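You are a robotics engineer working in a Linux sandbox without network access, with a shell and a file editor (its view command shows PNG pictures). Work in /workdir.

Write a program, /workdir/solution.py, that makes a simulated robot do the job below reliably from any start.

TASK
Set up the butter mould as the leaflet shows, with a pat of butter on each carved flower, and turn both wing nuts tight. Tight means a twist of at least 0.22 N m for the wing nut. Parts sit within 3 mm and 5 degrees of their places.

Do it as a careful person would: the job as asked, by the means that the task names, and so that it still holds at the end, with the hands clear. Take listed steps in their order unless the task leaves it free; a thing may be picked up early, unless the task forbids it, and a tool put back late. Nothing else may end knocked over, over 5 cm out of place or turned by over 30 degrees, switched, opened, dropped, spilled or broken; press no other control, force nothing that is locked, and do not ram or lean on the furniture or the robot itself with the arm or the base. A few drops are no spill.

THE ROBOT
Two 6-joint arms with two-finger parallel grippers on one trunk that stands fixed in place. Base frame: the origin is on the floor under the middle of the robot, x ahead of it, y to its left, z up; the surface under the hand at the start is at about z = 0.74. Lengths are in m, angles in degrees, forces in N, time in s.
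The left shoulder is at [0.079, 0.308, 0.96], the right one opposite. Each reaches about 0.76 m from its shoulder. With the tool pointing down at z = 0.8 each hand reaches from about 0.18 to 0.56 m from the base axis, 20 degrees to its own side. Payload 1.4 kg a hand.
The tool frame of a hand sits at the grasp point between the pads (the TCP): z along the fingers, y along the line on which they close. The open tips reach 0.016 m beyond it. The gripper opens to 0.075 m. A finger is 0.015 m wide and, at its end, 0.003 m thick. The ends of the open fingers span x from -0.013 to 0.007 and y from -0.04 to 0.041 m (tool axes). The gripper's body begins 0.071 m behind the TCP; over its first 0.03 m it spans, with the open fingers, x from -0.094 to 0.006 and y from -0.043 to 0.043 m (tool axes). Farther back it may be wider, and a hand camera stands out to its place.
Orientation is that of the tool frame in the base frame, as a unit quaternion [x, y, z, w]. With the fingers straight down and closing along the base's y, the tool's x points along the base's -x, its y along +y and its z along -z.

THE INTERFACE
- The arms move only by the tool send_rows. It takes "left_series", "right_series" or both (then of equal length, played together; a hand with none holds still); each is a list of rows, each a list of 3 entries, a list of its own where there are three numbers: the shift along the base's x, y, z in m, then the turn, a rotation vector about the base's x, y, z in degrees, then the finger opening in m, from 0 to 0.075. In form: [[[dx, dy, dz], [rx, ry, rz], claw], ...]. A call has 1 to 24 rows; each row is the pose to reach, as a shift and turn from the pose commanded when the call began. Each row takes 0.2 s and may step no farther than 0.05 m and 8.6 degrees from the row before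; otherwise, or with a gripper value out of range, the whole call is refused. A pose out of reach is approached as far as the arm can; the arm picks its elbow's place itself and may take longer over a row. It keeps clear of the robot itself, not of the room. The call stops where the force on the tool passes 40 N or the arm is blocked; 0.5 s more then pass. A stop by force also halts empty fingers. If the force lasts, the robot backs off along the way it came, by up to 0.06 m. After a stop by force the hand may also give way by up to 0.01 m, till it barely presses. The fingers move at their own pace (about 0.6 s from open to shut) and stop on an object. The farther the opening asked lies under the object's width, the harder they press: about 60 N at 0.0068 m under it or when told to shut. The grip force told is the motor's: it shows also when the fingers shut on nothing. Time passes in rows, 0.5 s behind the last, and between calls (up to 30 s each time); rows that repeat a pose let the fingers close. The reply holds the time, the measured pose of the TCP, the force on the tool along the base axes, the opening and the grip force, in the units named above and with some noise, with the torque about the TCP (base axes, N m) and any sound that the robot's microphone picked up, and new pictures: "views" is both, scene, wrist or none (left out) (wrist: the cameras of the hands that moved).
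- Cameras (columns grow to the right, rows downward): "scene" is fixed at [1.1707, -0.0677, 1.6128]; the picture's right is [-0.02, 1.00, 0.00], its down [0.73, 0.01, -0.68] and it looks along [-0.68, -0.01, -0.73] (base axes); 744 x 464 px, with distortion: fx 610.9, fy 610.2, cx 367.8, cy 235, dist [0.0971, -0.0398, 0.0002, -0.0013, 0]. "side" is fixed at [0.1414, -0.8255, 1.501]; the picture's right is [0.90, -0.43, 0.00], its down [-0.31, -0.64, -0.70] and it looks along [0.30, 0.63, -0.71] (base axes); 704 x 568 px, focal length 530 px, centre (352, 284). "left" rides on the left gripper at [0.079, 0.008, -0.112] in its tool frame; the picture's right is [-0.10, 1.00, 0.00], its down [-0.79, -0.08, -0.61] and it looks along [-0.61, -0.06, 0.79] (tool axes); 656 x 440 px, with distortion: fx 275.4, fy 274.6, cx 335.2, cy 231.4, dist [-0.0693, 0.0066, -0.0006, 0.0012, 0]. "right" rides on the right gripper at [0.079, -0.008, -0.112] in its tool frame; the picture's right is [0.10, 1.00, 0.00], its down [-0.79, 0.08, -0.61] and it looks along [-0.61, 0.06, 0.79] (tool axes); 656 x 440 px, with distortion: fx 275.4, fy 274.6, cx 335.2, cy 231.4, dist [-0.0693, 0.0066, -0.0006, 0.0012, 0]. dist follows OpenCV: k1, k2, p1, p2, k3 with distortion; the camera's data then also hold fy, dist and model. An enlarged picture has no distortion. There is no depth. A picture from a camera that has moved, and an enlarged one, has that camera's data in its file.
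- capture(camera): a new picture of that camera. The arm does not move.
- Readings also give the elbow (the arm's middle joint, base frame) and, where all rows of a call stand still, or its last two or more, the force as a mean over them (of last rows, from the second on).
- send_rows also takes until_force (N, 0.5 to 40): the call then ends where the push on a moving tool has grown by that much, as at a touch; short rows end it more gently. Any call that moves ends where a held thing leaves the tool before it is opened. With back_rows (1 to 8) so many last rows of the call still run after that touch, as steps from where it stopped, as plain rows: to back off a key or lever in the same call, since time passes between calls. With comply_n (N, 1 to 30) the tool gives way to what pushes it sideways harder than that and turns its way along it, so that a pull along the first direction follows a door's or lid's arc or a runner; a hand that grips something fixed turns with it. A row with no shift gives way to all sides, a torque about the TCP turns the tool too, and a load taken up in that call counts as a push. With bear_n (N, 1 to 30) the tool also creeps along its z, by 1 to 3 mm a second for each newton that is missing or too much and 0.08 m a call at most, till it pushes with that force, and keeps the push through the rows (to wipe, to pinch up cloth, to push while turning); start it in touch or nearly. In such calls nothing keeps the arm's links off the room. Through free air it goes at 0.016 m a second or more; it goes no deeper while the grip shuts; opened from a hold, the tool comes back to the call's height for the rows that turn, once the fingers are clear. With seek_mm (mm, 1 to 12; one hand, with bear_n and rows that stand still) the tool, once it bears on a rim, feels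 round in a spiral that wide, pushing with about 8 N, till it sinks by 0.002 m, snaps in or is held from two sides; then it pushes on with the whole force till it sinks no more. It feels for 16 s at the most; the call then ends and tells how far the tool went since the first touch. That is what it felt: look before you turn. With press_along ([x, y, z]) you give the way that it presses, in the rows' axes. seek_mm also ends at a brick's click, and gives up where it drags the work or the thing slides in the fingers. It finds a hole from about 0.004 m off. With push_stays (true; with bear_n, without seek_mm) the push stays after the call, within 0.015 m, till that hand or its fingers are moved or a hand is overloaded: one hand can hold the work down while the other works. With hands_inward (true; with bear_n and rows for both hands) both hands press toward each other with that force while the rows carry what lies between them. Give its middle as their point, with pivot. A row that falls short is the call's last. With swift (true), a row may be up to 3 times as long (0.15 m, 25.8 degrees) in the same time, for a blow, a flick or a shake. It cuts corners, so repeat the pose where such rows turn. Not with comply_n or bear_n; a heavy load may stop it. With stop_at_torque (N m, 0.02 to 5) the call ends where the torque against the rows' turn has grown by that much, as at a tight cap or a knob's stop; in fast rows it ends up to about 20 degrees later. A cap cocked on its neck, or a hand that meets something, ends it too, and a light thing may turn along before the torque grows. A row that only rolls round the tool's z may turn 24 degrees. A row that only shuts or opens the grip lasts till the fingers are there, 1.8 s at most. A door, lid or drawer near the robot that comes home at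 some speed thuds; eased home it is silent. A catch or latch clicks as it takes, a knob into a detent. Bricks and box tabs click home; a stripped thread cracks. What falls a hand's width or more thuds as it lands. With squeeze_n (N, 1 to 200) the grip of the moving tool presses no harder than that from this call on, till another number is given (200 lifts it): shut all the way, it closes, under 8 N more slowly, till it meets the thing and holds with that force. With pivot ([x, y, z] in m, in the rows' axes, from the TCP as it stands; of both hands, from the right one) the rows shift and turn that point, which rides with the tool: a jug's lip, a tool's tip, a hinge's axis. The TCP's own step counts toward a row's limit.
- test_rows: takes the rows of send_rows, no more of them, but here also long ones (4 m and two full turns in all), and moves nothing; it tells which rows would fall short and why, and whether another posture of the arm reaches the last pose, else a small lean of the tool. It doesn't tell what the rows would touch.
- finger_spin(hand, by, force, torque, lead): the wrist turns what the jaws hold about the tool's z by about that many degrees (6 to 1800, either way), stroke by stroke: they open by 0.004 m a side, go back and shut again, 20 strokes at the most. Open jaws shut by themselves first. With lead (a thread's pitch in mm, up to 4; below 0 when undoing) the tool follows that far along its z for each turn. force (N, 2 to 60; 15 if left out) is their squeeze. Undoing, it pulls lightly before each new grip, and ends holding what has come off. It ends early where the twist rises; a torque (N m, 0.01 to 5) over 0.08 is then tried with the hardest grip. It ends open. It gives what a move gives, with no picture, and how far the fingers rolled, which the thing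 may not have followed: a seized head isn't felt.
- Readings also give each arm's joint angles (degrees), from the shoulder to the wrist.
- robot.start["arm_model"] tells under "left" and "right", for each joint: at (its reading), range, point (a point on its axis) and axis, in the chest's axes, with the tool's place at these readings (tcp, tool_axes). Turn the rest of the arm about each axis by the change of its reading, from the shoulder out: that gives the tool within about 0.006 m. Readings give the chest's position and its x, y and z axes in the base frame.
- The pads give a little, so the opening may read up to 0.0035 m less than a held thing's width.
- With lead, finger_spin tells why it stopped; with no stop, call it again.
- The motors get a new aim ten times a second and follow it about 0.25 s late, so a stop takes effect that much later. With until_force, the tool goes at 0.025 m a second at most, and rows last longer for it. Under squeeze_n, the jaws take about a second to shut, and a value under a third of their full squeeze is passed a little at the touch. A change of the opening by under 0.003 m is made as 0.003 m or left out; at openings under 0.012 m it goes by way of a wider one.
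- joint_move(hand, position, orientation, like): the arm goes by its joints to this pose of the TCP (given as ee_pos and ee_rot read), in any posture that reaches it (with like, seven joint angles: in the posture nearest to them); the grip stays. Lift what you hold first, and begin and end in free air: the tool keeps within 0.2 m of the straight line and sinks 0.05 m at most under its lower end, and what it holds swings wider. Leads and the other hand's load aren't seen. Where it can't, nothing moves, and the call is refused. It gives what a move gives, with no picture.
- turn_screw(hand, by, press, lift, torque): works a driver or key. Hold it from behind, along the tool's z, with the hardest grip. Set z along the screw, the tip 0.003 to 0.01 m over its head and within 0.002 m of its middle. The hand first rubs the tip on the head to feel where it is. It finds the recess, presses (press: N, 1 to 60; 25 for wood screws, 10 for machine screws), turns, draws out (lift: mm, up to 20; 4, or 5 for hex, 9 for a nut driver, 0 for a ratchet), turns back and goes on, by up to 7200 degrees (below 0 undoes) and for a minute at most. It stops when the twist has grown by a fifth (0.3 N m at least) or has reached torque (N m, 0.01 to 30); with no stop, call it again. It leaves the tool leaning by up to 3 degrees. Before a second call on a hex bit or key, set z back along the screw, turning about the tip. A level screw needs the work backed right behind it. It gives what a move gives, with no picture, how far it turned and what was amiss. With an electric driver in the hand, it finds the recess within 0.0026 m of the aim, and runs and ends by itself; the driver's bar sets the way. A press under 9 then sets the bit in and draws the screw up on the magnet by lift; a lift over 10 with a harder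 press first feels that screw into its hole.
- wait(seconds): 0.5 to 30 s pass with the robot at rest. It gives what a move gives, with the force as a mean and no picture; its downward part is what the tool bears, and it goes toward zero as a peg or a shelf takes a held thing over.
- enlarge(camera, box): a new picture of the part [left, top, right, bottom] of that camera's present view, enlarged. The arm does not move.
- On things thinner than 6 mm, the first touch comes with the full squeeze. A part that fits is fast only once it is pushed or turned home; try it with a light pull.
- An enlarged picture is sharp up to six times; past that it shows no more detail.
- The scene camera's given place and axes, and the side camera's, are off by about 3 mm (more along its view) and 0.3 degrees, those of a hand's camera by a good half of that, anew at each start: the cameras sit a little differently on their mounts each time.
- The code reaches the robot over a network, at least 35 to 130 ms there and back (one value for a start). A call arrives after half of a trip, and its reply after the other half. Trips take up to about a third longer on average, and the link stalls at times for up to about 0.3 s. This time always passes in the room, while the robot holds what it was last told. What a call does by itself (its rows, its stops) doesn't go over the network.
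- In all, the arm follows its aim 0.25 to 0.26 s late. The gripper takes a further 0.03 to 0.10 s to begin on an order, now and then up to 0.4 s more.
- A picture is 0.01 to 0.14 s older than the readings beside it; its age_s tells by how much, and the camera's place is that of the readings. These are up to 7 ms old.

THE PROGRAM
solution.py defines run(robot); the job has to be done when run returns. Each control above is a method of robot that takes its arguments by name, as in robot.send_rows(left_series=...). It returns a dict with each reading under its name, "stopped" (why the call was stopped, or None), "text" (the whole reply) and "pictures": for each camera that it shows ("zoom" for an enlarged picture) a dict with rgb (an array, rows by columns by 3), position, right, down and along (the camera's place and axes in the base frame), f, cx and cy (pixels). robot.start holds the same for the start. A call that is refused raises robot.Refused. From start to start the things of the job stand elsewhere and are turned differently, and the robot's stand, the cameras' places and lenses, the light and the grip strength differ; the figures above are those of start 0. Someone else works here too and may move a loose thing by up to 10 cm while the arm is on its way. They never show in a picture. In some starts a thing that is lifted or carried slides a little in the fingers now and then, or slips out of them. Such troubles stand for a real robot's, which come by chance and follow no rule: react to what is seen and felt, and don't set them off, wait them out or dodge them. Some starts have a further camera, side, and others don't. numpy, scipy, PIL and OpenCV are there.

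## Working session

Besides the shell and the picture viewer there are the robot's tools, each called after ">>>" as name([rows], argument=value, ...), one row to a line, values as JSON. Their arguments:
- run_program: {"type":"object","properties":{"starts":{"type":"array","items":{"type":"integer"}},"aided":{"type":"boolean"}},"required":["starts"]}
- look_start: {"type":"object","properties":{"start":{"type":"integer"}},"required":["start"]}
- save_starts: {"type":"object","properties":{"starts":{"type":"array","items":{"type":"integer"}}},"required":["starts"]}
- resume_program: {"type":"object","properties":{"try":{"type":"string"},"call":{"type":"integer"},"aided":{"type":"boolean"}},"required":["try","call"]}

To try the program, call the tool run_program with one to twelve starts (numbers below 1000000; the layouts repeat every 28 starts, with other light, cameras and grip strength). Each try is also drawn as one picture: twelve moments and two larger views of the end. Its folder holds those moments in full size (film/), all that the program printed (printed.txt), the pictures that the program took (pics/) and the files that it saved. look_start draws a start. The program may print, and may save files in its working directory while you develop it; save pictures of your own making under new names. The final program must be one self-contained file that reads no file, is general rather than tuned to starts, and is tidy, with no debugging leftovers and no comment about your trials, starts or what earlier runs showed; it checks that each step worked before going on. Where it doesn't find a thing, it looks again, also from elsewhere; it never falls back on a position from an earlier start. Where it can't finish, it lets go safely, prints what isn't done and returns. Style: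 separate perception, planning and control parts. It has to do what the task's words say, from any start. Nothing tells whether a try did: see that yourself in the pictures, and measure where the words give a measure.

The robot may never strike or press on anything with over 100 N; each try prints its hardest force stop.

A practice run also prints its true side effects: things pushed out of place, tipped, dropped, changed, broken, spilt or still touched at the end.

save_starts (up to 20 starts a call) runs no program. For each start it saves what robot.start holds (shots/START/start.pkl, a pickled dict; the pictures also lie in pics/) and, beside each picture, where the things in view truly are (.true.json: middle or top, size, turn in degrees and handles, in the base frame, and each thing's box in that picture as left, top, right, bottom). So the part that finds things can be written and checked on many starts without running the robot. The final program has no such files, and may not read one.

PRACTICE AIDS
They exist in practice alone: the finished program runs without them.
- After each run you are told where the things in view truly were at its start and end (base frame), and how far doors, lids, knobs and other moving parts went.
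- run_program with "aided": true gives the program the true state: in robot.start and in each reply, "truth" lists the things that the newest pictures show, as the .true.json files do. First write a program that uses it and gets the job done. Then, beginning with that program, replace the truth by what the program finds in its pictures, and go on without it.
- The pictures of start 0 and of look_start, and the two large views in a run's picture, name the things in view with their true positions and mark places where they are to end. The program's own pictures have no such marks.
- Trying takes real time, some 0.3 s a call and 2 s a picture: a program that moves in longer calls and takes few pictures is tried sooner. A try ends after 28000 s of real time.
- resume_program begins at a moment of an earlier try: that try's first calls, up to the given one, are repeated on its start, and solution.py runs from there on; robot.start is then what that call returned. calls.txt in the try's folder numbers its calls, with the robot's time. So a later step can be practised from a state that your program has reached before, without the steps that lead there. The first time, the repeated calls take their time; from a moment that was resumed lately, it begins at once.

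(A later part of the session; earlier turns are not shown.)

```bash
cd /workdir/src && cat job.py harness.py
```

```text
from skills import *

# ---------------------------------------------------------------- the job

MOST_STEPS, MOST_TROUBLES = 110, 30


class Job:
    """Follows the leaflet, planning each piece of work afresh from what the model holds."""

    def __init__(self, worker):
        self.worker, self.world, self.planner = worker, worker.world, worker.planner
        self.steps, self.move, self.nuts = leaflet_steps(), None, []
        self.site, self.base_moves, self.prepared, self.corridors = None, 0, set(), {}

    @property
    def base(self):
        return self.worker.base

    def seats_for(self, kind):
        return [seat for step in self.steps for seat in step if seat.kind == kind and not seat.thing]

    def route(self, thing, seats, where, **options):
        """The way of a part to one of these seats, with the base at `where`. A nut best goes to the stud on its own
        side, in the hand of that side."""
        goals, extra = [(seat, local) for seat in seats for local in seat.poses()], 0
        if thing.kind == "wing nut":
            sides = np.sign([(where @ local)[1, 3] - where[1, 3] for _, local in goals])
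            self.nuts = self.nuts or sorted(self.world.of_kind("wing nut"), key=lambda t: t.pose[1, 3])
            astray = (sides > 0) != self.nuts.index(thing)
            extra = [4 * (sides * hand.kin.foot[1] < 0) + 15 * astray * (len(seats) > 1) for hand in self.planner.hands]
        move = self.planner.route(thing, [where @ raised(local, seat.drop) for seat, local in goals], extra, **options)
        if move and move.goal is not None:
            move.goal = goals[move.goal]
        return move

    def route_in_turn(self, thing, where, aside=False):
        """The way of a part to its seat, with all built in by then that the leaflet has before it."""
        order = [step[0].kind for step in self.steps]
        left = [t for t in self.world.things if t is not thing and t is not self.base
                and (t.kind not in order or order.index(t.kind) >= order.index(thing.kind))]
        later = Relief(self.planner.floor, left + [Body(self.base.shape if thing.kind == order[0] else MOULD, where)])
        return self.route(thing, self.seats_for(thing.kind), where, aside=aside, later=later)

    def keep_clear(self, where):
        self.planner.reserved = [footprint(self.base.shape, where, 0.03)] + [
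            corridor for thing, corridor in self.corridors.items() if not thing.base]

    def unblock(self, thing, seats):
        """The move that takes another part out of the way of the hand that is to fetch this one, or None."""
        others = sorted((t for t in self.planner.loose() if t is not thing), key=lambda t: norm(t.centre - thing.centre))
        for other in others[:4]:
            move = self.route(thing, seats, self.base.pose, without=other)
            if move:
                self.corridors[thing] = apply(stance(thing) @ move.tool, CLOUD.hull * 1.2)
                self.keep_clear(self.base.pose)
                return self.route_in_turn(other, self.base.pose, aside=True)
        return None

    def rake_for(self, thing):
        """The move with the bar that serves to draw a far part nearer, or None."""
        bar = self.world.of_kind("press bar")[0]
        if thing in self.planner.loose() and thing is not bar and not bar.base and thing.shoves < 3:
            for place, pull in self.planner.rakes(thing, bar)[:12]:
                move = self.planner.route(bar, [place, place @ pose(rot_z(math.pi))], as_rake=True)
                if move and move.cost < 12:
                    move.rakes = None if move.goal is None else (thing, pull)
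                    return move
        return None

    def nudge(self, thing):
        """Pushes a part to where it is easier to grasp. Returns whether there was a way to."""
        plan = thing.shoves < 5 and self.planner.nudge(thing)
        if plan:
            thing.shoves += 1
            self.worker.nudge(thing, *plan)
        return bool(plan)

    def carry(self, move):
        if move.spare() < (STRAIN if move.thing.tried_grasps else 0.03):
            move = self.rake_for(move.thing) or move
        self.move = move
        self.worker.note("move", move)
        self.worker.pick(self.worker.call_on(move.hand), move)
        self.worker.deliver(move)

    def prepare(self):
        """Clears the site, brings the base there, and moves the parts that could not be fetched once the mould stands.
        Returns whether there was something to do."""
        if self.site is None:
            self.site = self.planner.site(self.base)
        sited = norm(pose_gap(self.base.pose, self.site)[0]) < 0.02 and abs(
            wrap(yaw_of(self.base.pose) - yaw_of(self.site), math.pi)) < 10 * DEG or self.base_moves >= 3
        where = self.base.pose if sited else self.site
        self.keep_clear(where)
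        in_way = self.planner.fallen_on(self.base) + ([] if sited else self.planner.lying_on(self.base, where))
        for thing in in_way + [t for t in self.planner.loose() if t not in self.prepared]:
            move = self.route_in_turn(thing, where, aside=thing in in_way)
            if not move and min(norm((thing.centre - hand.kin.foot)[:2]) for hand in self.planner.hands) > 0.55:
                move = self.rake_for(thing)
            if move and move.goal and move.thing is thing:
                self.prepared.add(thing)
            elif move:
                self.carry(move)
                return True
        if not sited:
            self.base_moves, self.prepared = self.base_moves + 1, set()
            self.worker.move_base(self.site)
        return not sited

    def build(self, step):
        """Brings a part of this step nearer to its seat, or screws it down."""
        started = [seat for seat in step if seat.thing and not seat.done]
        if started:
            return self.worker.screw_down(started[0])
        seat = next(seat for seat in step if not seat.done)
        seats = self.seats_for(seat.kind) if seat.kind == "wing nut" else [seat]
        self.keep_clear(self.base.pose)
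        parts = [t for t in self.world.of_kind(seat.kind) if not t.base]
        if seat.kind != "wing nut" and any(self.worker.settle_in(t, seat) for t in parts):
            return None
        moves = [self.route(t, seats, self.base.pose) if t in parts else self.route_in_turn(t, self.base.pose, aside=True)
                 for t in self.planner.fallen_on(self.base)]
        if not any(moves):
            moves = [self.route(t, seats, self.base.pose) for t in parts]
        if not any(moves):
            moves = [self.unblock(t, seats) or self.rake_for(t) for t in parts]
        if any(moves):
            self.carry(min(filter(None, moves), key=lambda move: move.cost))
        elif not any(self.nudge(t) for t in parts):
            raise Stuck("there is no way to fetch a " + seat.kind)

    def advance(self):
        """Does the next piece of work. Returns False when there is none left."""
        step = next((step for step in self.steps if not all(seat.done for seat in step)), None)
        lost = [t for t in self.world.things if t.lost or t.strikes > 2]
        if step is None:
            return False
        if self.base is None:
            self.worker.survey()
        elif self.move and self.move.thing.holder and not self.base.lost:
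            if self.move.tries > 1 and not self.move.droop:
                self.move = self.planner.aside(self.move.hand)
            self.worker.deliver(self.move)
        elif lost:
            lost[0].lost = True
            self.worker.find_again(lost[0])
        elif any(seat.thing for seat in self.steps[0]) or not self.prepare():
            self.build(step)
        return True

    def recover(self):
        """Takes note of what has left the fingers, and gets the hands clear."""
        for hand, arm in self.worker.arms.items():
            if hand.has_lost_load():
                thing = hand.load
                self.world.put(thing, at_rest(thing.kind, thing.pose), spread(30, 30))
                thing.lost = True
        for arm in self.worker.arms.values():
            self.worker.withdraw(arm)

    def work(self):
        troubles, shaken = 0, False
        for _ in range(MOST_STEPS):
            try:
                if shaken:
                    self.recover()
                shaken = False
                if not self.advance():
                    return
            except (Trouble, self.worker.link.Refused) as trouble:
                print("Trouble:", trouble)
                troubles, shaken = troubles + 1, True
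                if troubles > MOST_TROUBLES:
                    break
        raise Stuck("too many tries have failed")

    def finish(self):
        """Puts down what a hand still holds, takes the hands away, and tells what is left."""
        for _ in range(3):
            try:
                self.recover()
                if self.move and self.move.thing.holder:
                    self.worker.deliver(self.move if self.move.droop else self.planner.aside(self.move.hand))
                self.worker.park()
                break
            except (Trouble, self.worker.link.Refused) as trouble:
                print("Trouble:", trouble)
        left = [seat.kind for step in self.steps for seat in step if not seat.done]
        print("Not done: " + ", ".join(left) if left else "The mould is set up and both wing nuts are tight.")


def run(robot):
    world = World(robot.start)
    job = Job(Worker(robot, world, Planner(world)))
    try:
        job.work()
    except Stuck as reason:
        print("Giving up:", reason)
    finally:
        job.finish()
import os
os.environ.setdefault("OPENBLAS_NUM_THREADS","1")
import pickle, time, os, json, sys
from job import *
import world as W
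np.set_printoptions(precision=1,suppress=True,linewidth=170)
SH={{'base':'mould base','slate':'butter slate'}.get(k,k):v for k,v in SHAPES.items()}
def truth_pose(t):
    n=t['name']; c=np.array(t['centre'],float); R=rot_z(t['yaw']*DEG)
    if n=='wing nut' and t['tilt']>45:
        R=R@rot_x(math.pi/2); return pose(R,c-R[:,2]*.0115)
    c[2]=t['foot_top_z'][0]; return pose(R,c)
class Link:
    def __init__(s,robot,n=0): s.robot=robot; s.n=n; s.start=robot.start; s.clock=0; s.Refused=robot.Refused; s.truth={}
    def __getattr__(s,k):
        if k.startswith('__') or k=='robot': raise AttributeError(k)
        f=getattr(s.robot,k)
        def call(**kw):
            s.n+=1; r=f(**kw); s.clock=r.get('clock') or s.clock
            if r.get('truth'): s.truth=r['truth']
            if REC: os.makedirs('rec',exist_ok=True); pickle.dump((k,kw,r),open('rec/%03d.pkl'%s.n,'wb'))
            if r['stopped']: print('  [%d] STOP'%s.n,r['stopped'])
            for line in r['text'].split('\n'):
                if not line.startswith(('stops so far','clock','left_','right_','chest','taken','left joints','right joints','truth')) and k!='enlarge': print('  [%d] >'%s.n,line[:300])
            return r
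        return call
    def __getstate__(s): return {k:v for k,v in s.__dict__.items() if k not in('robot','Refused','start')}
def draw(view,bodies,hands=(),scale=2,crop=None,scene=None,spacing=3):
    im=cv2.resize(view.rgb,None,fx=scale,fy=scale,interpolation=cv2.INTER_CUBIC)
    for b in bodies:
        e=visible_edges(view,b,scene or bodies,hands,spacing)
        for p,r in zip(e['pixel'],e['rim']):
            cv2.circle(im,tuple(np.round(((p+.5)*scale-.5)*16).astype(int).tolist()),9,(255,0,255) if r else (0,255,0),-1,cv2.LINE_AA,4)
    if crop: im=im[int(crop[1]*scale):int(crop[3]*scale),int(crop[0]*scale):int(crop[2]*scale)]
    return im
def zoom_box(view,pts,pad=8):
    px=view.project(pts)[0]; lo=np.maximum(px.min(0)-pad,0); hi=np.minimum(px.max(0)+pad,[view.width,view.height])
    return [int(lo[0]),int(lo[1]),int(hi[0]),int(hi[1])] if (hi-lo).min()>8 else None
def add_truth(w,things,cov=spread((1,1,.2),(.2,.2,1))):
    for t in things:
        if t['name'] in SH and t['name']!='leaflet': w.add(Thing(SH[t['name']],truth_pose(t)),cov)
    if not w.of_kind('board stand'):
        c=sorted(w.of_kind('cross board'),key=lambda t:t.pose[1,3])[-1]
        w.add(Thing(SH['board stand'],c.pose@pose(rot_z(-math.pi/2),[0,0,-.008])),cov)
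    if not w.of_kind('slate'):
        a,b=w.of_kind('butter pat'); w.add(Thing(SH['butter slate'],pose(a.pose[:3,:3]@rot_z(math.pi/2),(a.pose[:3,3]+b.pose[:3,3])/2-UP*.008)),spread((3,3,.2),(.2,.2,2)))
    fl=Floor(); u=np.zeros(Floor.SIZE,np.uint8)
    lo=min(apply(t.pose,t.shape.corners)[:,0].min() for t in w.things); hi=max(apply(t.pose,t.shape.corners)[:,1].max() for t in w.things)
    Floor.paint(u,[(x,y) for x in(lo-.02,.7) for y in(-.55,hi)],1); fl.usable=u>0
    return fl

def f1(v,k=1): return '['+' '.join('%.1f'%x for x in np.asarray(v)/k)+']'
def lean_of(T): return math.degrees(math.asin(np.clip(-T[2,0],-1,1)))
class DevWorker(Worker):
    def note(s,what,*a):
        n='[%d %.0fs]'%(s.link.n,s.link.clock)
        if what=='look':
            arm,things=a; bad=[t for t in s.world.things if t.seen[1]>10 and t.seen[0]<.6]
            if bad or VERB or any(t.seen[0]<.8 for t in things): print(n,'look',arm.name[0],' '.join('%s %.2f/%d'%(t.kind[:5],*t.seen) for t in things),'| bad:',[t.kind[:5] for t in s.world.things if t.seen[1]>10 and t.seen[0]<.6])
            im=draw(arm.view,[t for t in s.world.things if t.seen[1]],[b for h in s.world.hands.values() for b in h.bodies()],scene=s.world.things)
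            os.makedirs('ov',exist_ok=True); cv2.imwrite('ov/%03d.jpg'%s.link.n,im[...,::-1],[1,85])
        elif what=='glance':
            view,things,cam=a
            if VERB or cam!='scene' or any(t.seen[0]<.8 for t in things): print(n,'glance',cam,' '.join('%s %.2f/%d'%(t.kind[:5],*t.seen) for t in things),'| bad:',[t.kind[:5] for t in s.world.things if t.seen[1]>10 and t.seen[0]<.6])
            im=draw(view,[t for t in s.world.things if t.seen[1]],s.world.covers(None),scene=s.world.things,spacing=5)
            os.makedirs('ov',exist_ok=True); cv2.imwrite('ov/%03d.jpg'%s.link.n,im[...,::-1],[1,85])
        elif what=='spot':
            view,t,x=a; print(n,'spot',t.kind,'was',f1(t.pose[:3,3],MM),x and ('q %.2f share %.2f'%(x.quality,x.share),f1(x.pose[:3,3],MM),round(yaw_of(x.pose)/DEG),round(math.acos(x.pose[2,2])/DEG)),[(u['centre'],u['yaw'],u['tilt']) for u in s.link.truth if u['name'] in SH and SH[u['name']].name==t.kind])
            os.makedirs('ov',exist_ok=True); cv2.imwrite('ov/%03d.jpg'%s.link.n,draw(view,[Body(x.looks.shape,x.pose)] if x else [])[...,::-1],[1,85])
        elif what=='grasp': d,r=pose_gap(a[1],a[0].hand.tool); print(n,'grasp miss',f1(d,MM),f1(r,DEG))
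        elif what in('align','down','placed'):
            m=inv(a[1])@a[0].pose; print(n,what,f1(m[:3,3],MM),f1(log_rot(m[:3,:3]),DEG),*(('entry %.0f cmd %.0f F'%(a[2]/MM,a[3]/MM),f1(a[4]),'off',f1(a[5]/[MM,MM,DEG]),s.brief(a[0])) if what=='down' else ()))
            if what=='placed': s.show_truth(a[0])
        elif what=='move': m=a[0]; print(n,'=== move',m.thing.kind,m.hand.name,'cost %.1f lean %.0f w %.0f'%(m.cost,lean_of(m.place@m.tool),m.width/MM),f1(m.thing.pose[:3,3],MM),'->',f1(m.place[:3,3],MM),bool(m.goal),'rough'*int(m.rough))
        elif what=='stroke':
            t=min((t for t in s.link.truth if t['name']=='wing nut'),key=lambda t:norm(t['centre']-a[0].centre),default=None)
            print(n,'stroke h%.1f w%.1f'%(a[2],a[3]),a[4],a[5],'yaw %.0f %.2f'%(yaw_of(a[0].pose)/DEG,a[0].seen[0]),t and (t['yaw'],round(t['foot_top_z'][0]/MM-740)))
        elif what=='base': print(n,'base',f1(a[0][:3,3],MM),'%.1f'%(yaw_of(a[0])/DEG),'site',f1(a[1][:3,3],MM),'%.1f'%(yaw_of(a[1])/DEG),a[2])
        else: print(n,what,*[round(x,2) if isinstance(x,float) else x for x in a])
    def brief(s,thing):
        tr=[t for t in s.link.truth if t['name'] in SH and SH[t['name']].name==thing.kind]
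        if not tr: return ''
        t=min(tr,key=lambda t:norm(np.array(t['centre'])-thing.centre)); return 'T z%.0f t%s'%(t['foot_top_z'][0]/MM-740,t['tilt'])
    def show_truth(s,thing):
        tr=[t for t in s.link.truth if t['name'] in SH and SH[t['name']].name==thing.kind]
        if tr:
            t=min(tr,key=lambda t:norm(np.array(t['centre'])-thing.centre)); print('    truth',t['centre'],t['yaw'],t['tilt'],t['foot_top_z'],'est',f1(thing.centre,MM),'%.1f'%(yaw_of(thing.pose)/DEG))
def save(job):
    for a in job.worker.arms.values(): a.view=None
    if job.worker.base: job.worker.finder.pictures=[]; job.worker.finder.sightings=[]; job.worker.finder.found={}
    os.makedirs('ck',exist_ok=True); pickle.dump(job,open('ck/%03d.pkl'%job.worker.link.n,'wb')); print('CK',job.worker.link.n,'%.0fs real %.0fs cpu'%(time.time()-T0,time.process_time()))
def load(path,robot=None):
    job=pickle.load(open(path,'rb')); l=job.worker.link
    if robot: l.robot=robot; l.start=robot.start; l.Refused=robot.Refused
    for t in job.world.things:
        t.shape=SHAPES[t.kind]
        for k,v in dict(tried_grasps=[],shoves=0,handled=False).items(): t.__dict__.setdefault(k,v)
    for h in job.world.hands.values(): h.__dict__.setdefault('squeeze',4); h.__dict__.setdefault('links',[make_box('link',38,42,l/MM+70,0).done() for l in (0.1,h.kin.upper,h.kin.fore,h.kin.neck)])
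    job.__dict__.setdefault('nuts',[])
    if job.move: job.move.__dict__.setdefault('droop',0); job.move.__dict__.setdefault('rakes',None)
    return job
T0=time.time()
VERB=False
REC=True

class DevJob(Job):
    def advance(s):
        try: return super().advance()
        except Trouble as e: print('[%d] TROUBLE'%s.worker.link.n,e); raise
        finally: save(s)
def drive(job):
    """Runs the job with the log in log.txt, and prints a short summary."""
    import contextlib, traceback
    with open('log.txt','w',buffering=1) as f, contextlib.redirect_stdout(f):
        try: job.work()
        except Stuck as e: print('STUCK',e)
        except Exception: print('CRASH',traceback.format_exc())
        job.finish()
    L=open('log.txt').read().split('\n')
    print('calls',job.worker.link.n,'troubles',sum('TROUBLE' in l for l in L),[l for l in L if l.startswith(('STUCK','CRASH'))],L[-2][:150])
def dev_run(robot):
    link=Link(robot); w=World(robot.start); pickle.dump(robot.start,open('start.pkl','wb'))
    drive(DevJob(DevWorker(link,w,Planner(w))))
def resume(robot,path,steps=None):
    """Goes on from a checkpoint; the robot may have moved since."""
    job=load(path,robot); job.world.take_reading(robot.start) if 'left_ee_pos' in robot.start else None
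    for a in job.worker.arms.values():
        if norm(pose_gap(a.aim,a.hand.reading)[0])>.012: a.aim=a.hand.reading.copy(); a.adrift=True
    if any(h.has_lost_load() for h in job.world.hands.values()): job.recover()
    if steps: import job as J; J.MOST_STEPS=steps; job.finish=lambda:None; job.__class__=ShortJob
    drive(job)
class ShortJob(DevJob):
    def __getstate__(s): return {k:v for k,v in s.__dict__.items() if k!='finish'}
```

```bash
cd /workdir/src && cat skills.py
```

```text
from control import *


class Stuck(Exception):
    """The job cannot be finished."""


class Seat:
    """A part's place in the base's frame. It is let go `drop` above it and may first touch at the `entries` above it."""

    def __init__(self, kind, x, y, z, turn=0, entries=(), drop=0):
        self.kind, self.pose = kind, pose(rot_z(turn * DEG), np.array([x, y, z]) * MM)
        self.entries, self.drop = np.array(entries) * MM, drop * MM
        self.thing, self.hand, self.done = None, None, False

    def poses(self):
        return [self.pose @ pose(rot_z(a * DEG)) for a in range(0, 360, 30 if self.kind == "wing nut" else 180)]


def leaflet_steps():
    return [[Seat("carved plate", x, 0, 24, entries=[5]) for x in (-39, 39)],
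            [Seat("long side", 0, y, 18, entries=[18, 6]) for y in (-29, 29)],
            [Seat("cross board", x, 0, 24, 90, entries=[50, 22]) for x in (0, -78, 78)],
            [Seat("butter pat", x, 0, 36, entries=[38], drop=22) for x in (-39, 39)],
            [Seat("pressing block", x, 0, 64, entries=[10]) for x in (-39, 39)],
            [Seat("press bar", 0, 0, 97, entries=[23])],
            [Seat("wing nut", x, 0, 118, entries=[2]) for x in (-118, 118)]]


NUT_DOWN, PITCH, TIGHT = 0.111, 1.25 * MM, 0.48
BOSS_GRASP = pinch(0, 0, 3.5 * MM, 0, 0)


def grip_for(move):
    """The opening to ask for, and the squeeze. The fingers stop short of where they would dent a pat."""
    if move.thing.kind == "butter pat":
        return move.width * 0.943, 6
    return 0, 200 if move.thing.kind != "wing nut" else 10 if move.width > 0.03 else 25


def resting_doubt(thing, place, shift_mm, turn_deg):
    """The covariance of a thing that rests on the table or on other things; a lying nut may also roll onto a wing."""
    cov = spread((shift_mm, shift_mm, 0.2), (0.2, 0.2, turn_deg)) + is_perched(thing.kind, place) * spread(3, 4)
    return cov + (thing.kind == "wing nut" and rest_of(thing.kind, place) == 1) * spread(0, (0, 0, 12), place[:3, :3])


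class Worker:
    """The handling skills."""

    def __init__(self, link, world, planner):
        self.link, self.world, self.planner = link, world, planner
        self.arms = {hand: Arm(link, world, name) for name, hand in world.hands.items()}
        self.finder, self.base = Finder(world), None

    def note(self, *words):
        pass

    def way(self, arm, goal, opening):
        up, middle, over = self.planner.path(arm.hand, goal, arm.opening if opening is None else opening)
        rise = arm.straight(up, 0.025) if norm(pose_gap(arm.hand.tool, up)[0]) > 2 * MM else []
        return rise + [middle, over] + arm.straight(goal, 0.02, over)

    def travel(self, arm, goal, opening=None, look=True):
        arm.go(self.way(arm, goal, opening), opening, look=look)

    def park(self, needed=None):
        """Takes the arms home, both at once if both are out, unless only the needed one is."""
        homes = {arm: mirrored(hand, *HOME) for hand, arm in self.arms.items()}
        out = [arm for arm, home in homes.items() if norm(pose_gap(arm.hand.tool, home)[0]) > 0.05]
        if len(out) == 2:
            go_together({arm: self.way(arm, homes[arm], None) for arm in out})
        elif out and out[0] is not needed:
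            self.travel(out[0], homes[out[0]], look=False)

    def call_on(self, hand):
        """The arm of this hand, with the other one out of its way."""
        self.park(self.arms[hand])
        return self.arms[hand]

    def look_from(self, hand, tool):
        """The arm of this hand, with a picture from this pose or as near to it as it gets."""
        arm = self.call_on(hand)
        try:
            self.travel(arm, tool, OPEN)
        except FellShort:
            arm.rest()
        return arm

    def survey(self):
        """Finds the parts and maps the table: from across it, from high above, and if need be from nearer by."""
        for hand, arm in self.arms.items():
            arm.go([mirrored(hand, *HOME)], OPEN)
        self.finder.take_in(View(self.link.capture(camera="scene")["pictures"]["scene"]), self.world.cameras["scene"])
        for rows in (HIGH_LOOKOUTS, LOW_LOOKOUTS):
            for hand, tool in self.planner.lookouts(rows):
                self.finder.take_in(View(self.look_from(hand, tool).picture), hand)
            self.finder.settle()
            missing = [looks.shape.name for looks in self.finder.missing() if looks.shape.name != "leaflet"]
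            if not missing:
                self.finder.add_holders()
            self.planner.floor = self.finder.floor()
            if not missing:
                self.base = self.world.of_kind("base")[0]
                for name, camera in self.world.cameras.items():
                    if name != "scene":
                        self.world.observe(View(self.link.capture(camera=name)["pictures"][name]), camera)
                return
        raise Stuck("not found: " + ", ".join(missing))

    def search_views(self, point):
        """Pictures of the place round the point, then of the whole table, each with its camera and how far to look."""
        for camera in self.world.cameras.values():
            view = self.enlarged(camera, point + box_dots((-0.12, 0.12), (-0.12, 0.12), (0, 0), 1))
            if view:
                self.world.observe(view, camera)
                yield view, camera, 0.15
        for views, reach in ((self.planner.vantages(point), 0.15), (self.planner.lookouts(LOW_LOOKOUTS + HIGH_LOOKOUTS), 1.5)):
            for hand, tool in views:
                arm = self.look_from(hand, tool)
                arm.look()
                yield arm.view, hand, reach

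    def find_again(self, thing):
        """Looks for a lost thing till one picture shows it clearly or two agree."""
        earlier = []
        for view, camera, reach in self.search_views(thing.centre):
            sighting = self.finder.spot(view, camera, thing, reach)
            self.note("spot", view, thing, sighting)
            if sighting and sighting.quality > 0.5:
                if sighting.quality > 0.78 or any(norm(s.centre - sighting.centre) < 8 * MM for s in earlier):
                    self.world.relocate(thing, sighting.pose, resting_doubt(thing, sighting.pose, 3, 4), camera)
                    return
                earlier.append(sighting)
        raise Stuck("a %s cannot be found" % thing.kind)

    def distrust(self, thing):
        """Allows for a thing having slid between the pads, or having been pushed."""
        if thing.holder:
            about_pads = carried(np.eye(3), thing.grip[:3, 3] - PAD)
            turn = min(0.6 / thing.shape.size.max(), 10)
            self.world.loosen(thing, about_pads @ spread((5, 0.4, 5), (turn / 4, turn, turn / 4)) @ about_pads.T)
        else:
            self.world.loosen(thing, spread(3, 4) if thing.base else resting_doubt(thing, thing.pose, 8, 8))

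    def watch(self, arm, *things):
        """Looks from the hand, and once more with less trust in the model if one of these things does not fit."""
        state = self.world.state()
        arm.look()
        self.note("look", arm, things)
        doubtful = [t for t in things if not t.fits()]
        if doubtful:
            self.world.restore(state)
            arm.rest()
            self.world.slacken(arm.hand, 9)
            for t in doubtful:
                self.distrust(t)
            state = self.world.state()
            arm.look()
            self.note("look", arm, things)
            for t in things:
                if not t.fits(0.5 if t.holder else 0.4 if t.base or t is self.base else 0.62):
                    self.world.restore(state)
                    t.lost = not t.holder and not t.base
                    raise Trouble("the %s is not where it should be" % t.kind)
        for t in self.planner.loose():
            if t.seen[1] > 40 and not t.holder:
                t.strikes = (t.strikes + 1) * (t.seen[0] < 0.4)

    def enlarged(self, camera, points):
        """An enlarged picture of these points from a fixed camera, or None if they are out of its view."""
        box = camera.box_round(points)
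        return box and View(self.link.enlarge(camera=camera.name, box=box)["pictures"]["zoom"])

    def glance(self, thing):
        """Fits the model to the fixed camera that shows most of the thing; of a held one, most that the hand's doesn't."""
        def worth(camera):
            camera.view.pose = camera.pose
            shown = visible_edges(camera.view, thing, self.world.known, self.world.covers(camera), 1.0)["weight"].sum()
            return shown * (0.3 + abs(unit(thing.centre - camera.pose[:3, 3]) @ thing.holder.tool[:3, 1]) if thing.holder else 1)

        def agreement():
            """How well the thing fits this picture and the last one from the hand that holds it."""
            for picture, eye in views:
                picture.pose = eye.pose
            return np.mean([support(picture, thing, self.world.known, self.world.covers(eye))[0] for picture, eye in views])

        camera, thing.seen = max(self.world.cameras.values(), key=worth), (0.0, 0.0)
        view = self.enlarged(camera, apply(thing.pose, thing.shape.corners))
        if not view:
            return
        state = self.world.state()
        self.world.observe(view, camera)
        self.note("glance", view, (thing, self.base), camera.name)
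        if thing.seen[1] > 25 and not thing.fits():
            views = [(view, camera)] + ([(self.arms[thing.holder.name].view, thing.holder)] if thing.holder else [])
            before, first, seen = agreement(), self.world.state(), thing.seen
            self.world.restore(state)
            self.distrust(thing)
            for picture, eye in views:
                self.world.observe(picture, eye)
            self.note("glance", view, (thing, self.base), "again %.2f %.2f" % (before, agreement()))
            if agreement() < max(before + 0.08, 0.6):
                self.world.restore(first)
                thing.seen = seen

    def steer(self, arm, target, tolerance, tries=3):
        """Corrects by the readings till the tool is at the pose."""
        for _ in range(tries):
            if norm(pose_gap(arm.hand.tool, target)[0]) < tolerance:
                break
            arm.go([target], pace=0.3)

    def pick(self, arm, move):
        thing, hand = move.thing, arm.hand

        def tool(height):
            return raised(stance(thing) @ move.tool, height)

        thing.tried_grasps.append((hand, move.tool))
        over = apply(thing.pose, thing.shape.corners)[:, 2].max() - apply(tool(0), CLOUD.hull)[:, 2].min()
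        self.travel(arm, tool(over + 0.04), move.opening)
        self.watch(arm, thing)
        arm.go(arm.straight(tool(over + 0.005)), look=True)
        self.watch(arm, thing)
        touching = thing.kind == "wing nut" and rest_of(thing.kind, thing.pose) > 0
        arm.go(arm.straight(tool(3 * MM * touching), 0.006), look=True)
        self.watch(arm, thing)
        self.steer(arm, tool(3 * MM * touching), 1.5 * MM)
        if touching:
            arm.go(arm.straight(tool(-1.5 * MM), 0.003), free=False)
        self.note("grasp", arm, tool(0))
        miss, ahead = pose_gap(hand.tool, tool(0))[0], -unit(np.cross(UP, hand.tool[:3, 1]))
        short = np.clip(miss @ ahead, 0, 0.02 * (hand.joints[2] < CREEPS_BELOW))
        if norm(miss - ahead * short) > 8 * MM:
            raise Trouble("the hand does not get to the " + thing.kind)
        thing.lost, thing.guesses = True, [thing.pose]
        opening, squeeze = grip_for(move)
        arm.grip(opening, squeeze_n=squeeze)
        self.note("width", hand.width / MM, move.width / MM)
        if abs(hand.width - move.width + 1 * MM) > (12 if move.rough else 3.5) * MM:
            raise Trouble("the grip on the %s failed" % thing.kind)
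        planned, grip = inv(move.tool), inv(hand.tool) @ thing.pose
        d, turn = pose_gap(planned, grip)
        grip, cov = moved(planned, d * [1, 0, 1], turn * [0, 1, 0]), spread((0.8, 0.2, 0.8), (0.4, 1.5, 0.25))
        if move.rough:
            grip, cov = between(planned, inv(hand.tool) @ thing.pose, 0.5), spread(3, (3, 3, 12), planned[:3, :3] @ thing.pose[:3, :3].T)
        elif thing.kind == "butter pat":
            across = np.abs(move.tool[:2, 1])
            thing.shape = make_butter(squeezed=1 - across * (1 - (hand.width + 0.2 * MM) / move.width))
        elif thing.kind == "pressing block" or (thing.kind == "wing nut" and not touching):
            grip = moved(grip, turn=planned[:3, 2] * (turn @ planned[:3, 2]))
            cov = cov + spread(0, (0, 0, 3), planned[:3, :3])
        elif thing.kind == "wing nut":
            grip = inv(hand.tool) @ thing.pose
            grip = moved(grip, -apply(grip, UP * WING_TIP) * [0, 1, 0])
            about_tips = carried(np.eye(3), -grip[:3, 2] * WING_TIP)
            cov = about_tips @ spread((1, 0.3, 1), (4, 7, 4)) @ about_tips.T
        self.world.take(thing, hand, grip, cov)
        arm.go(arm.straight(raised(hand.tool, 0.03), 0.01), look=True)
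        self.watch(arm, thing)

    def let_go(self, arm, move, opening):
        self.world.put(move.thing, move.thing.pose, spread(1.5, 2), arm.hand)
        arm.grip(opening, 2)

    def put_down(self, arm, move):
        thing = move.thing

        def tool(height):
            planned = move.place @ (move.tool if move.rough or thing.kind == "wing nut" else inv(thing.grip))
            lowest = apply(planned @ thing.grip, thing.shape.corners)[:, 2].min()
            return raised(planned, TABLE + height - lowest)

        self.travel(arm, tool(0.02))
        arm.look()
        arm.go(arm.straight(tool(-1.5 * MM), 0.005), free=False)
        self.note("tilt", math.degrees(math.acos(thing.pose[2, 2])))
        if apply(thing.pose, thing.shape.corners)[:, 2].min() > TABLE + 5 * MM:
            self.planner.floor.shun(move.place[:3, 3])
            move.tries += 1
            raise Trouble("the %s does not get down to the table" % thing.kind)
        self.let_go(arm, move, move.opening)
        rest = at_rest(thing.kind, thing.pose)
        self.world.put(thing, rest, resting_doubt(thing, rest, 2.5, 5), arm.hand)
        thing.guesses = []
        back = -unit(arm.hand.tool[:3, 2] * [1, 1, 0]) * 0.02 * (move.opening < move.width + 7 * MM)
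        clear = moved(arm.hand.tool, back + UP * 4 * MM)
        arm.go(arm.straight(clear, 0.007) + arm.straight(raised(clear, 0.046), start=clear), look=True)
        self.watch(arm, thing)

    def swing(self, arm, move, droop):
        """Lets the bar turn to this slope in a light grip on one end, with its other end on the table."""
        bar, level = move.thing, move.place @ move.tool
        ahead, length = -unit(np.cross(UP, level[:3, 1])), bar.shape.size[0] / 2 - RAKE_HOLD[0]
        way = [moved(level, length * (ahead * (1 - math.cos(a)) + UP * math.sin(a))) for a in np.linspace(move.droop, droop, 12)]
        self.travel(arm, raised(way[0], 0.005), look=False)
        arm.grip(0, 3, squeeze_n=2)
< truncated lines 298-396 >
...m.hand.force, offset)
            at = inv(self.base.pose @ local) @ thing.pose
            tipped_up = thing.kind == "butter pat" and at[2, 2] < math.cos(2.5 * DEG)
            if self.misfit(thing, self.base.pose @ local)[1] < entry - 2.5 * MM and not tipped_up:
                return offset
            scatter = rng.normal(size=3) * [0.6 * MM, 0.6 * MM, 0.5 * MM / thing.shape.size[0]] * (attempt > 2)
            offset = np.clip(offset - 0.7 * np.array([*at[:2, 3], yaw_of(at)]) + scatter, -limit, limit)
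        raise Trouble("the %s does not go in" % thing.kind)

    def sweep_in(self, arm, thing, local):
        """Drags a long side's lower corner across the groove till it drops in, then lowers the other end."""
        out, end = np.sign(local[1, 3] * local[1, 1]), np.sign(apply(inv(thing.grip), PAD)[0])
        corner = np.array([end * 98, out * 5, 0]) * MM

        def play(step, *keys):
            """Each key: the corner's shift toward its end, outward and up (mm), and how far the other end is raised."""
            path = [arm.hand.tool]
            for x, y, z, pitch in keys:
                at = pose(rot_y(end * pitch * DEG), corner + np.array([end * x, out * y, z]) * MM) @ shift(*-corner)
                path += arm.straight(self.base.pose @ local @ at @ inv(thing.grip), step * MM, path[-1])
            arm.go(path[1:], free=z > 20, look=True)
            self.world.jolt(thing)
            self.watch(arm, thing, self.base)
            self.note("down", thing, self.base.pose @ local, 0, z * MM, arm.hand.force, np.zeros(3))
            return apply(inv(self.base.pose @ local) @ thing.pose, corner)[2]

        for attempt in range(4):
            play(8, (-6, 3.5 + attempt, 23, 2))
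            low = play(1.5, (-6, 3.5 + attempt, 9, 2), (-6, 1, 0, 2), (-6, -7, 0, 2), (-6, 5, 0, 2), (-6, 0, 0, 2))
            for reach in (8, 9, 10):
                if 2.5 * MM < low < 12 * MM:
                    low = play(2, (-6, -reach, 0, 2), (-6, reach, 0, 2), (-6, -reach, 0, 2), (-6, 0, 0, 2))
            for _ in range(2 * (low < 3.5 * MM)):
                play(3, (-4, 0, 1, 2), (7, 0, 1, 2), (7, 0, 0, 0), (6, 0, -2, -1), (0, 0, -3, 0))
                if self.misfit(thing, self.base.pose @ local)[1] < 3 * MM:
                    return
        raise Trouble("the long side does not go in")

    def check_grip(self, move):
        """A part that has swung round between the pads is to be put down and taken anew."""
        if abs(pose_gap(inv(move.tool), move.thing.grip)[1][1]) > 15 * DEG:
            move.tries += 1
            raise Trouble("the %s has turned in the fingers" % move.thing.kind)

    def tap_down(self, arm, thing, place):
        """Pushes a dropped pat level with the fingertips, unless a fixed camera shows that it is."""
        state = self.world.state()
        self.glance(thing)
        self.note("tap", thing.seen, self.misfit(thing, place))
        if thing.seen[0] < 0.62 or thing.seen[1] < 10 or self.misfit(thing, place)[1] > 4 * MM:
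            self.world.restore(state)
            tip = min(apply(arm.hand.tool, CLOUD.at(0.0)), key=lambda point: point[2])
            low = moved(arm.hand.tool, apply(place, UP * (thing.shape.size[2] + 4 * MM)) - tip)
            high = raised(low, 0.045)
            arm.go(arm.straight(high) + [high] * 3, POKING)
            arm.go(arm.straight(low, 0.004) + arm.straight(high, 0.015, low), free=False, look=True)

    def lower_in(self, arm, move):
        """Brings the held part over its seat and down into it."""
        thing, (seat, local) = move.thing, move.goal
        self.travel(arm, self.base.pose @ raised(local, seat.entries[0] + 0.022) @ inv(thing.grip))
        self.world.jolt(thing)
        self.watch(arm, thing, self.base)
        self.check_grip(move)
        self.hover(arm, thing, local, seat.entries[0] + 0.009, 4 * MM)
        self.glance(thing)
        self.check_grip(move)
        if thing.kind == "long side":
            self.sweep_in(arm, thing, local)
        else:
            self.hover(arm, thing, local, seat.entries[0] + 0.004, (1.1 if seat.drop else 1.5) * MM)
            for entry in seat.entries:
                offset = self.peck(arm, thing, local, entry, max(entry - 7 * MM, -3 * MM))
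            end = pose(rot_z(offset[2] / 2), (*offset[:2] / 2, seat.drop or -3 * MM))
            arm.go(arm.straight(self.base.pose @ local @ end @ inv(thing.grip), 0.005), free=False, look=True)
            self.world.jolt(thing)
            self.watch(arm, thing, self.base)
            if seat.drop:
                self.glance(thing)
            self.note("down", thing, self.base.pose @ local, 0, 0, arm.hand.force, offset)
        if self.misfit(thing, self.base.pose @ local)[1] > max(seat.drop + 0.009, 0.012):
            raise Trouble("the %s does not go down" % thing.kind)

    def insert(self, arm, move):
        """Builds the held part in. One that leaves the fingers right over its seat may well have dropped into it."""
        thing, (seat, local) = move.thing, move.goal
        thing.guesses.append(self.base.pose @ local)
        try:
            self.lower_in(arm, move)
        except Trouble:
            sideways, high = self.misfit(thing, self.base.pose @ local)
            if not arm.hand.has_lost_load() or sideways > 6 * MM or high > seat.entries[0] + 6 * MM:
                raise
        self.let_go(arm, move, move.width + (0.02 if seat.drop else 0.007))
        place, tilts = self.base.pose @ local, np.minimum(1.5, 2 * MM / thing.shape.size[[1, 0, 0]] / DEG)
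        self.world.put(thing, place, spread((1, 1, 1.5), tilts, place[:3, :3]), self.base)
        arm.go(arm.straight(raised(arm.hand.tool, 0.05), 0.01), look=True)
        if seat.drop:
            self.tap_down(arm, thing, place)
        self.watch(arm, thing, self.base)
        self.note("placed", thing, self.base.pose @ local)
        if not self.settle_in(thing, seat):
            self.glance(thing)
            if not self.settle_in(thing, seat):
                raise Trouble("the %s does not sit right" % thing.kind)

    def settle_in(self, thing, seat):
        """Takes the part as built in if it sits in the seat. Returns whether it does."""
        sideways, high = min(self.misfit(thing, self.base.pose @ local) for local in seat.poses())
        if sideways < 3.5 * MM and high < (8 if seat.drop else 3.5) * MM:
            thing.base, seat.thing, seat.done = self.base, thing, True
        return seat.done

    def on_stud(self, seat, yaw, height):
        return pose(rot_z(yaw), apply(self.base.pose, [*seat.pose[:2, 3], height]))

    def stroke_ends(self, hand, seat, grasp):
        """The nut's turn with the wrist wound back, and at the end of a stroke, which leaves room for tightening."""
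        ends = []
        for roll in (-102 * DEG, 78 * DEG):
            yaw = math.atan2(*(self.on_stud(seat, 0, 0)[:3, 3] - hand.kin.foot)[1::-1]) - roll
            yaw -= math.atan2(-grasp[0, 1], grasp[1, 1])
            for _ in range(4):
                yaw += wrap(hand.joints_for(self.on_stud(seat, yaw, NUT_DOWN) @ grasp)[5] - roll)
            ends.append(yaw)
        return ends

    def turn(self, arm, seat, grasp, start, end, height, **options):
        yaws = np.linspace(start, end, int(abs(end - start) / (7.9 * DEG)) + 2)[1:]
        return arm.go([self.on_stud(seat, yaw, height) @ grasp for yaw in yaws], **options)

    def start_nut(self, arm, move):
        """Sets the nut on its stud and gives it a first turn, till a light pull no longer lifts it."""
        thing, seat, hand = move.thing, move.goal[0], arm.hand
        rest = seat.pose[2, 3]
        for attempt in range(4):
            first, last = self.stroke_ends(hand, seat, inv(thing.grip))
            local = inv(self.base.pose) @ self.on_stud(seat, first, rest)
            self.travel(arm, self.base.pose @ raised(local, 0.022) @ inv(thing.grip))
            self.watch(arm, thing, self.base)
            self.hover(arm, thing, local, 0.009, 2 * MM)
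            self.glance(thing)
            self.hover(arm, thing, local, 0.005, 0.8 * MM)
            arm.go(arm.straight(self.base.pose @ raised(local, -0.004) @ inv(thing.grip), 0.002), free=False)
            self.turn(arm, seat, inv(thing.grip), first, last, rest - 0.004, free=False, stop_at_torque=0.15)
            low = hand.tool
            arm.go(arm.straight(raised(low, 0.009), 0.003), free=False)
            self.note("pull", (hand.tool[2, 3] - low[2, 3]) / MM, hand.force)
            if hand.tool[2, 3] - low[2, 3] < 0.004:
                arm.go([low], free=False)
                there = self.on_stud(seat, yaw_of(thing.pose), rest)
                self.world.put(thing, there, spread((0.3, 0.3, 1), (0.5, 0.5, 8)), self.base)
                thing.base, seat.thing, seat.hand = self.base, thing, hand
                arm.grip(OPEN, 2)
                return
        raise Trouble("the wing nut does not take the thread")

    def find_wings(self, arm, thing):
        """Looks at a nut on its stud, whichever way its wings point."""
        def agreement(where):
            others = [t for t in self.world.known if t is not thing]
            share, count = support(arm.view, Body(thing.shape, where), others, arm.hand.bodies())
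            return (share - 0.5) * count

        self.watch(arm, self.base)
        best = max((moved(thing.pose, turn=UP * a * DEG) for a in range(-90, 90, 6)), key=agreement)
        if agreement(best) > agreement(thing.pose) + 2:
            self.world.put(thing, best, spread((0.3, 0.3, 0.8), (0.3, 0.3, 4)), self.base)
            self.world.observe(arm.view, arm.hand, [thing], rough=False)

    def screw_down(self, seat):
        """Turns a nut down its stud, half a turn at a time, and then tight."""
        thing, hand, arm = seat.thing, seat.hand, self.call_on(seat.hand)
        first, last = self.stroke_ends(hand, seat, BOSS_GRASP)

        def height():
            return float(np.clip((inv(self.base.pose) @ thing.pose)[2, 3], NUT_DOWN, seat.pose[2, 3]))

        def wound_back():
            return first + 11 * DEG - (first + 11 * DEG - yaw_of(thing.pose)) % math.pi

        def turned():
            return (first + last) / 2 + wrap(yaw_of(hand.tool @ inv(BOSS_GRASP)) - (first + last) / 2)

        if norm(apply(hand.tool, PAD) - thing.centre) > 0.008:
            self.travel(arm, self.on_stud(seat, wound_back(), height() + 0.03) @ BOSS_GRASP, OPEN)
            self.find_wings(arm, thing)
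            arm.go(arm.straight(self.on_stud(seat, wound_back(), height()) @ BOSS_GRASP, 0.008))
        stops = 0
        for stroke in range(22):
            for _ in range(3):
                self.turn(arm, seat, BOSS_GRASP, turned(), wound_back(), height(), look=True)
                self.find_wings(arm, thing)
                if abs(wrap(wound_back() - turned(), math.pi)) < 12 * DEG:
                    break
            arm.grip(0, squeeze_n=30)
            start, stopped = turned(), False
            if abs(hand.width - 17 * MM) < 4 * MM:
                stopped = self.turn(arm, seat, BOSS_GRASP, start, last, height() - 1.5 * MM, free=False, stop_at_torque=0.13)
            stops = (stops + 1) * stopped
            self.note("stroke", thing, seat, height() / MM, hand.width / MM, stopped, hand.torque[2])
            seat.done = stopped and height() < NUT_DOWN + (1 + min(stops, 2) * 1.5) * MM and self.tighten(arm, seat, turned())
            arm.grip(OPEN)
            gone = turned() - start
            there = self.on_stud(seat, yaw_of(thing.pose) + gone, max(height() + PITCH * gone / (2 * math.pi), NUT_DOWN))
            self.world.put(thing, there, spread((0.3, 0.3, 0.6), (0.3, 0.3, 12)), self.base)
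            if seat.done:
                arm.go(arm.straight(raised(hand.tool, 0.04), 0.01))
                return
        raise Trouble("the wing nut does not come tight")

    def tighten(self, arm, seat, yaw):
        """Turns on in small steps till the wrist shows the twist, with a margin for its friction."""
        arm.grip(0, 2, squeeze_n=200)
        for step in range(1, 12):
            arm.go([self.on_stud(seat, yaw - step * 3 * DEG, NUT_DOWN) @ BOSS_GRASP] * 2, free=False)
            self.note("twist", arm.hand.torque[2])
            if arm.hand.torque[2] > TIGHT or arm.hand.joints[5] > 110 * DEG:
                break
        tight = arm.hand.torque[2] > TIGHT
        arm.go([arm.hand.tool], free=False)
        return tight

    def move_base(self, site):
        """Takes the base by both studs to its site."""
        def plan():
            way = self.planner.carry_base(base, site)
            if not way:
                raise Trouble("the base cannot be taken by both studs")
            return way

        base = self.base
        self.park()
        for attempt in range(2):
            go_together({self.arms[hand]: self.way(self.arms[hand], raised(start, 0.075), 0.045)
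                         for hand, (start, _) in plan()[0].items()}, 0.045, views="wrist")
            for arm in self.arms.values():
                self.watch(arm, base)
            tools, site, lift = plan()
            if all(norm(pose_gap(hand.tool, ends[0])[1]) < 0.3 for hand, ends in tools.items()):
                break
        arms = {self.arms[hand]: ends for hand, ends in tools.items()}
        go_together({arm: arm.straight(raised(start, 0.06)) + arm.straight(start, start=raised(start, 0.06))
                     for arm, (start, _) in arms.items()})
        for arm, (start, _) in arms.items():
            self.steer(arm, start, 1.5 * MM)
            arm.grip(0, squeeze_n=30)
            self.note("width", arm.hand.width / MM, 16)
            if abs(arm.hand.width - 15.5 * MM) > 3 * MM:
                raise Trouble("the grip on a stud failed")
        first = base.pose
        studs = {arm: apply(inv(first), apply(ends[0], PAD)) for arm, ends in arms.items()}
        count = int(max(norm(pose_gap(*ends)[0]) for ends in arms.values()) / 0.012) + 2

        def tool(arm, part, height):
            m = between(*arms[arm], part)
            return moved(m, apply(between(first, site, part), studs[arm]) - apply(m, PAD) + UP * height)

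        rises = np.linspace(0, lift, int(lift / 0.01) + 2)[1:]
        way = [(0, h) for h in rises] + [(p, lift) for p in np.linspace(0, 1, count)[1:]] + [(1, lift - h) for h in rises]
        go_together({arm: [tool(arm, *at) for at in way] for arm in arms})
        a, b = sorted(arms, key=lambda arm: studs[arm][0])
        pads = [apply(arm.hand.tool, PAD) for arm in (a, b)]
        where = pose(rot_z(math.atan2(*(pads[1] - pads[0])[1::-1])), (*np.mean(pads, 0)[:2], TABLE))
        self.note("base", where, site, lift)
        self.world.put(base, where, spread((3, 3, 0.2), (0.1, 0.1, 1.5)))
        for arm in arms:
            arm.grip(0.045, 2)
        go_together({arm: arm.straight(raised(arm.hand.tool, 0.08)) for arm in arms}, views="wrist")
        for arm in arms:
            self.watch(arm, base)
```

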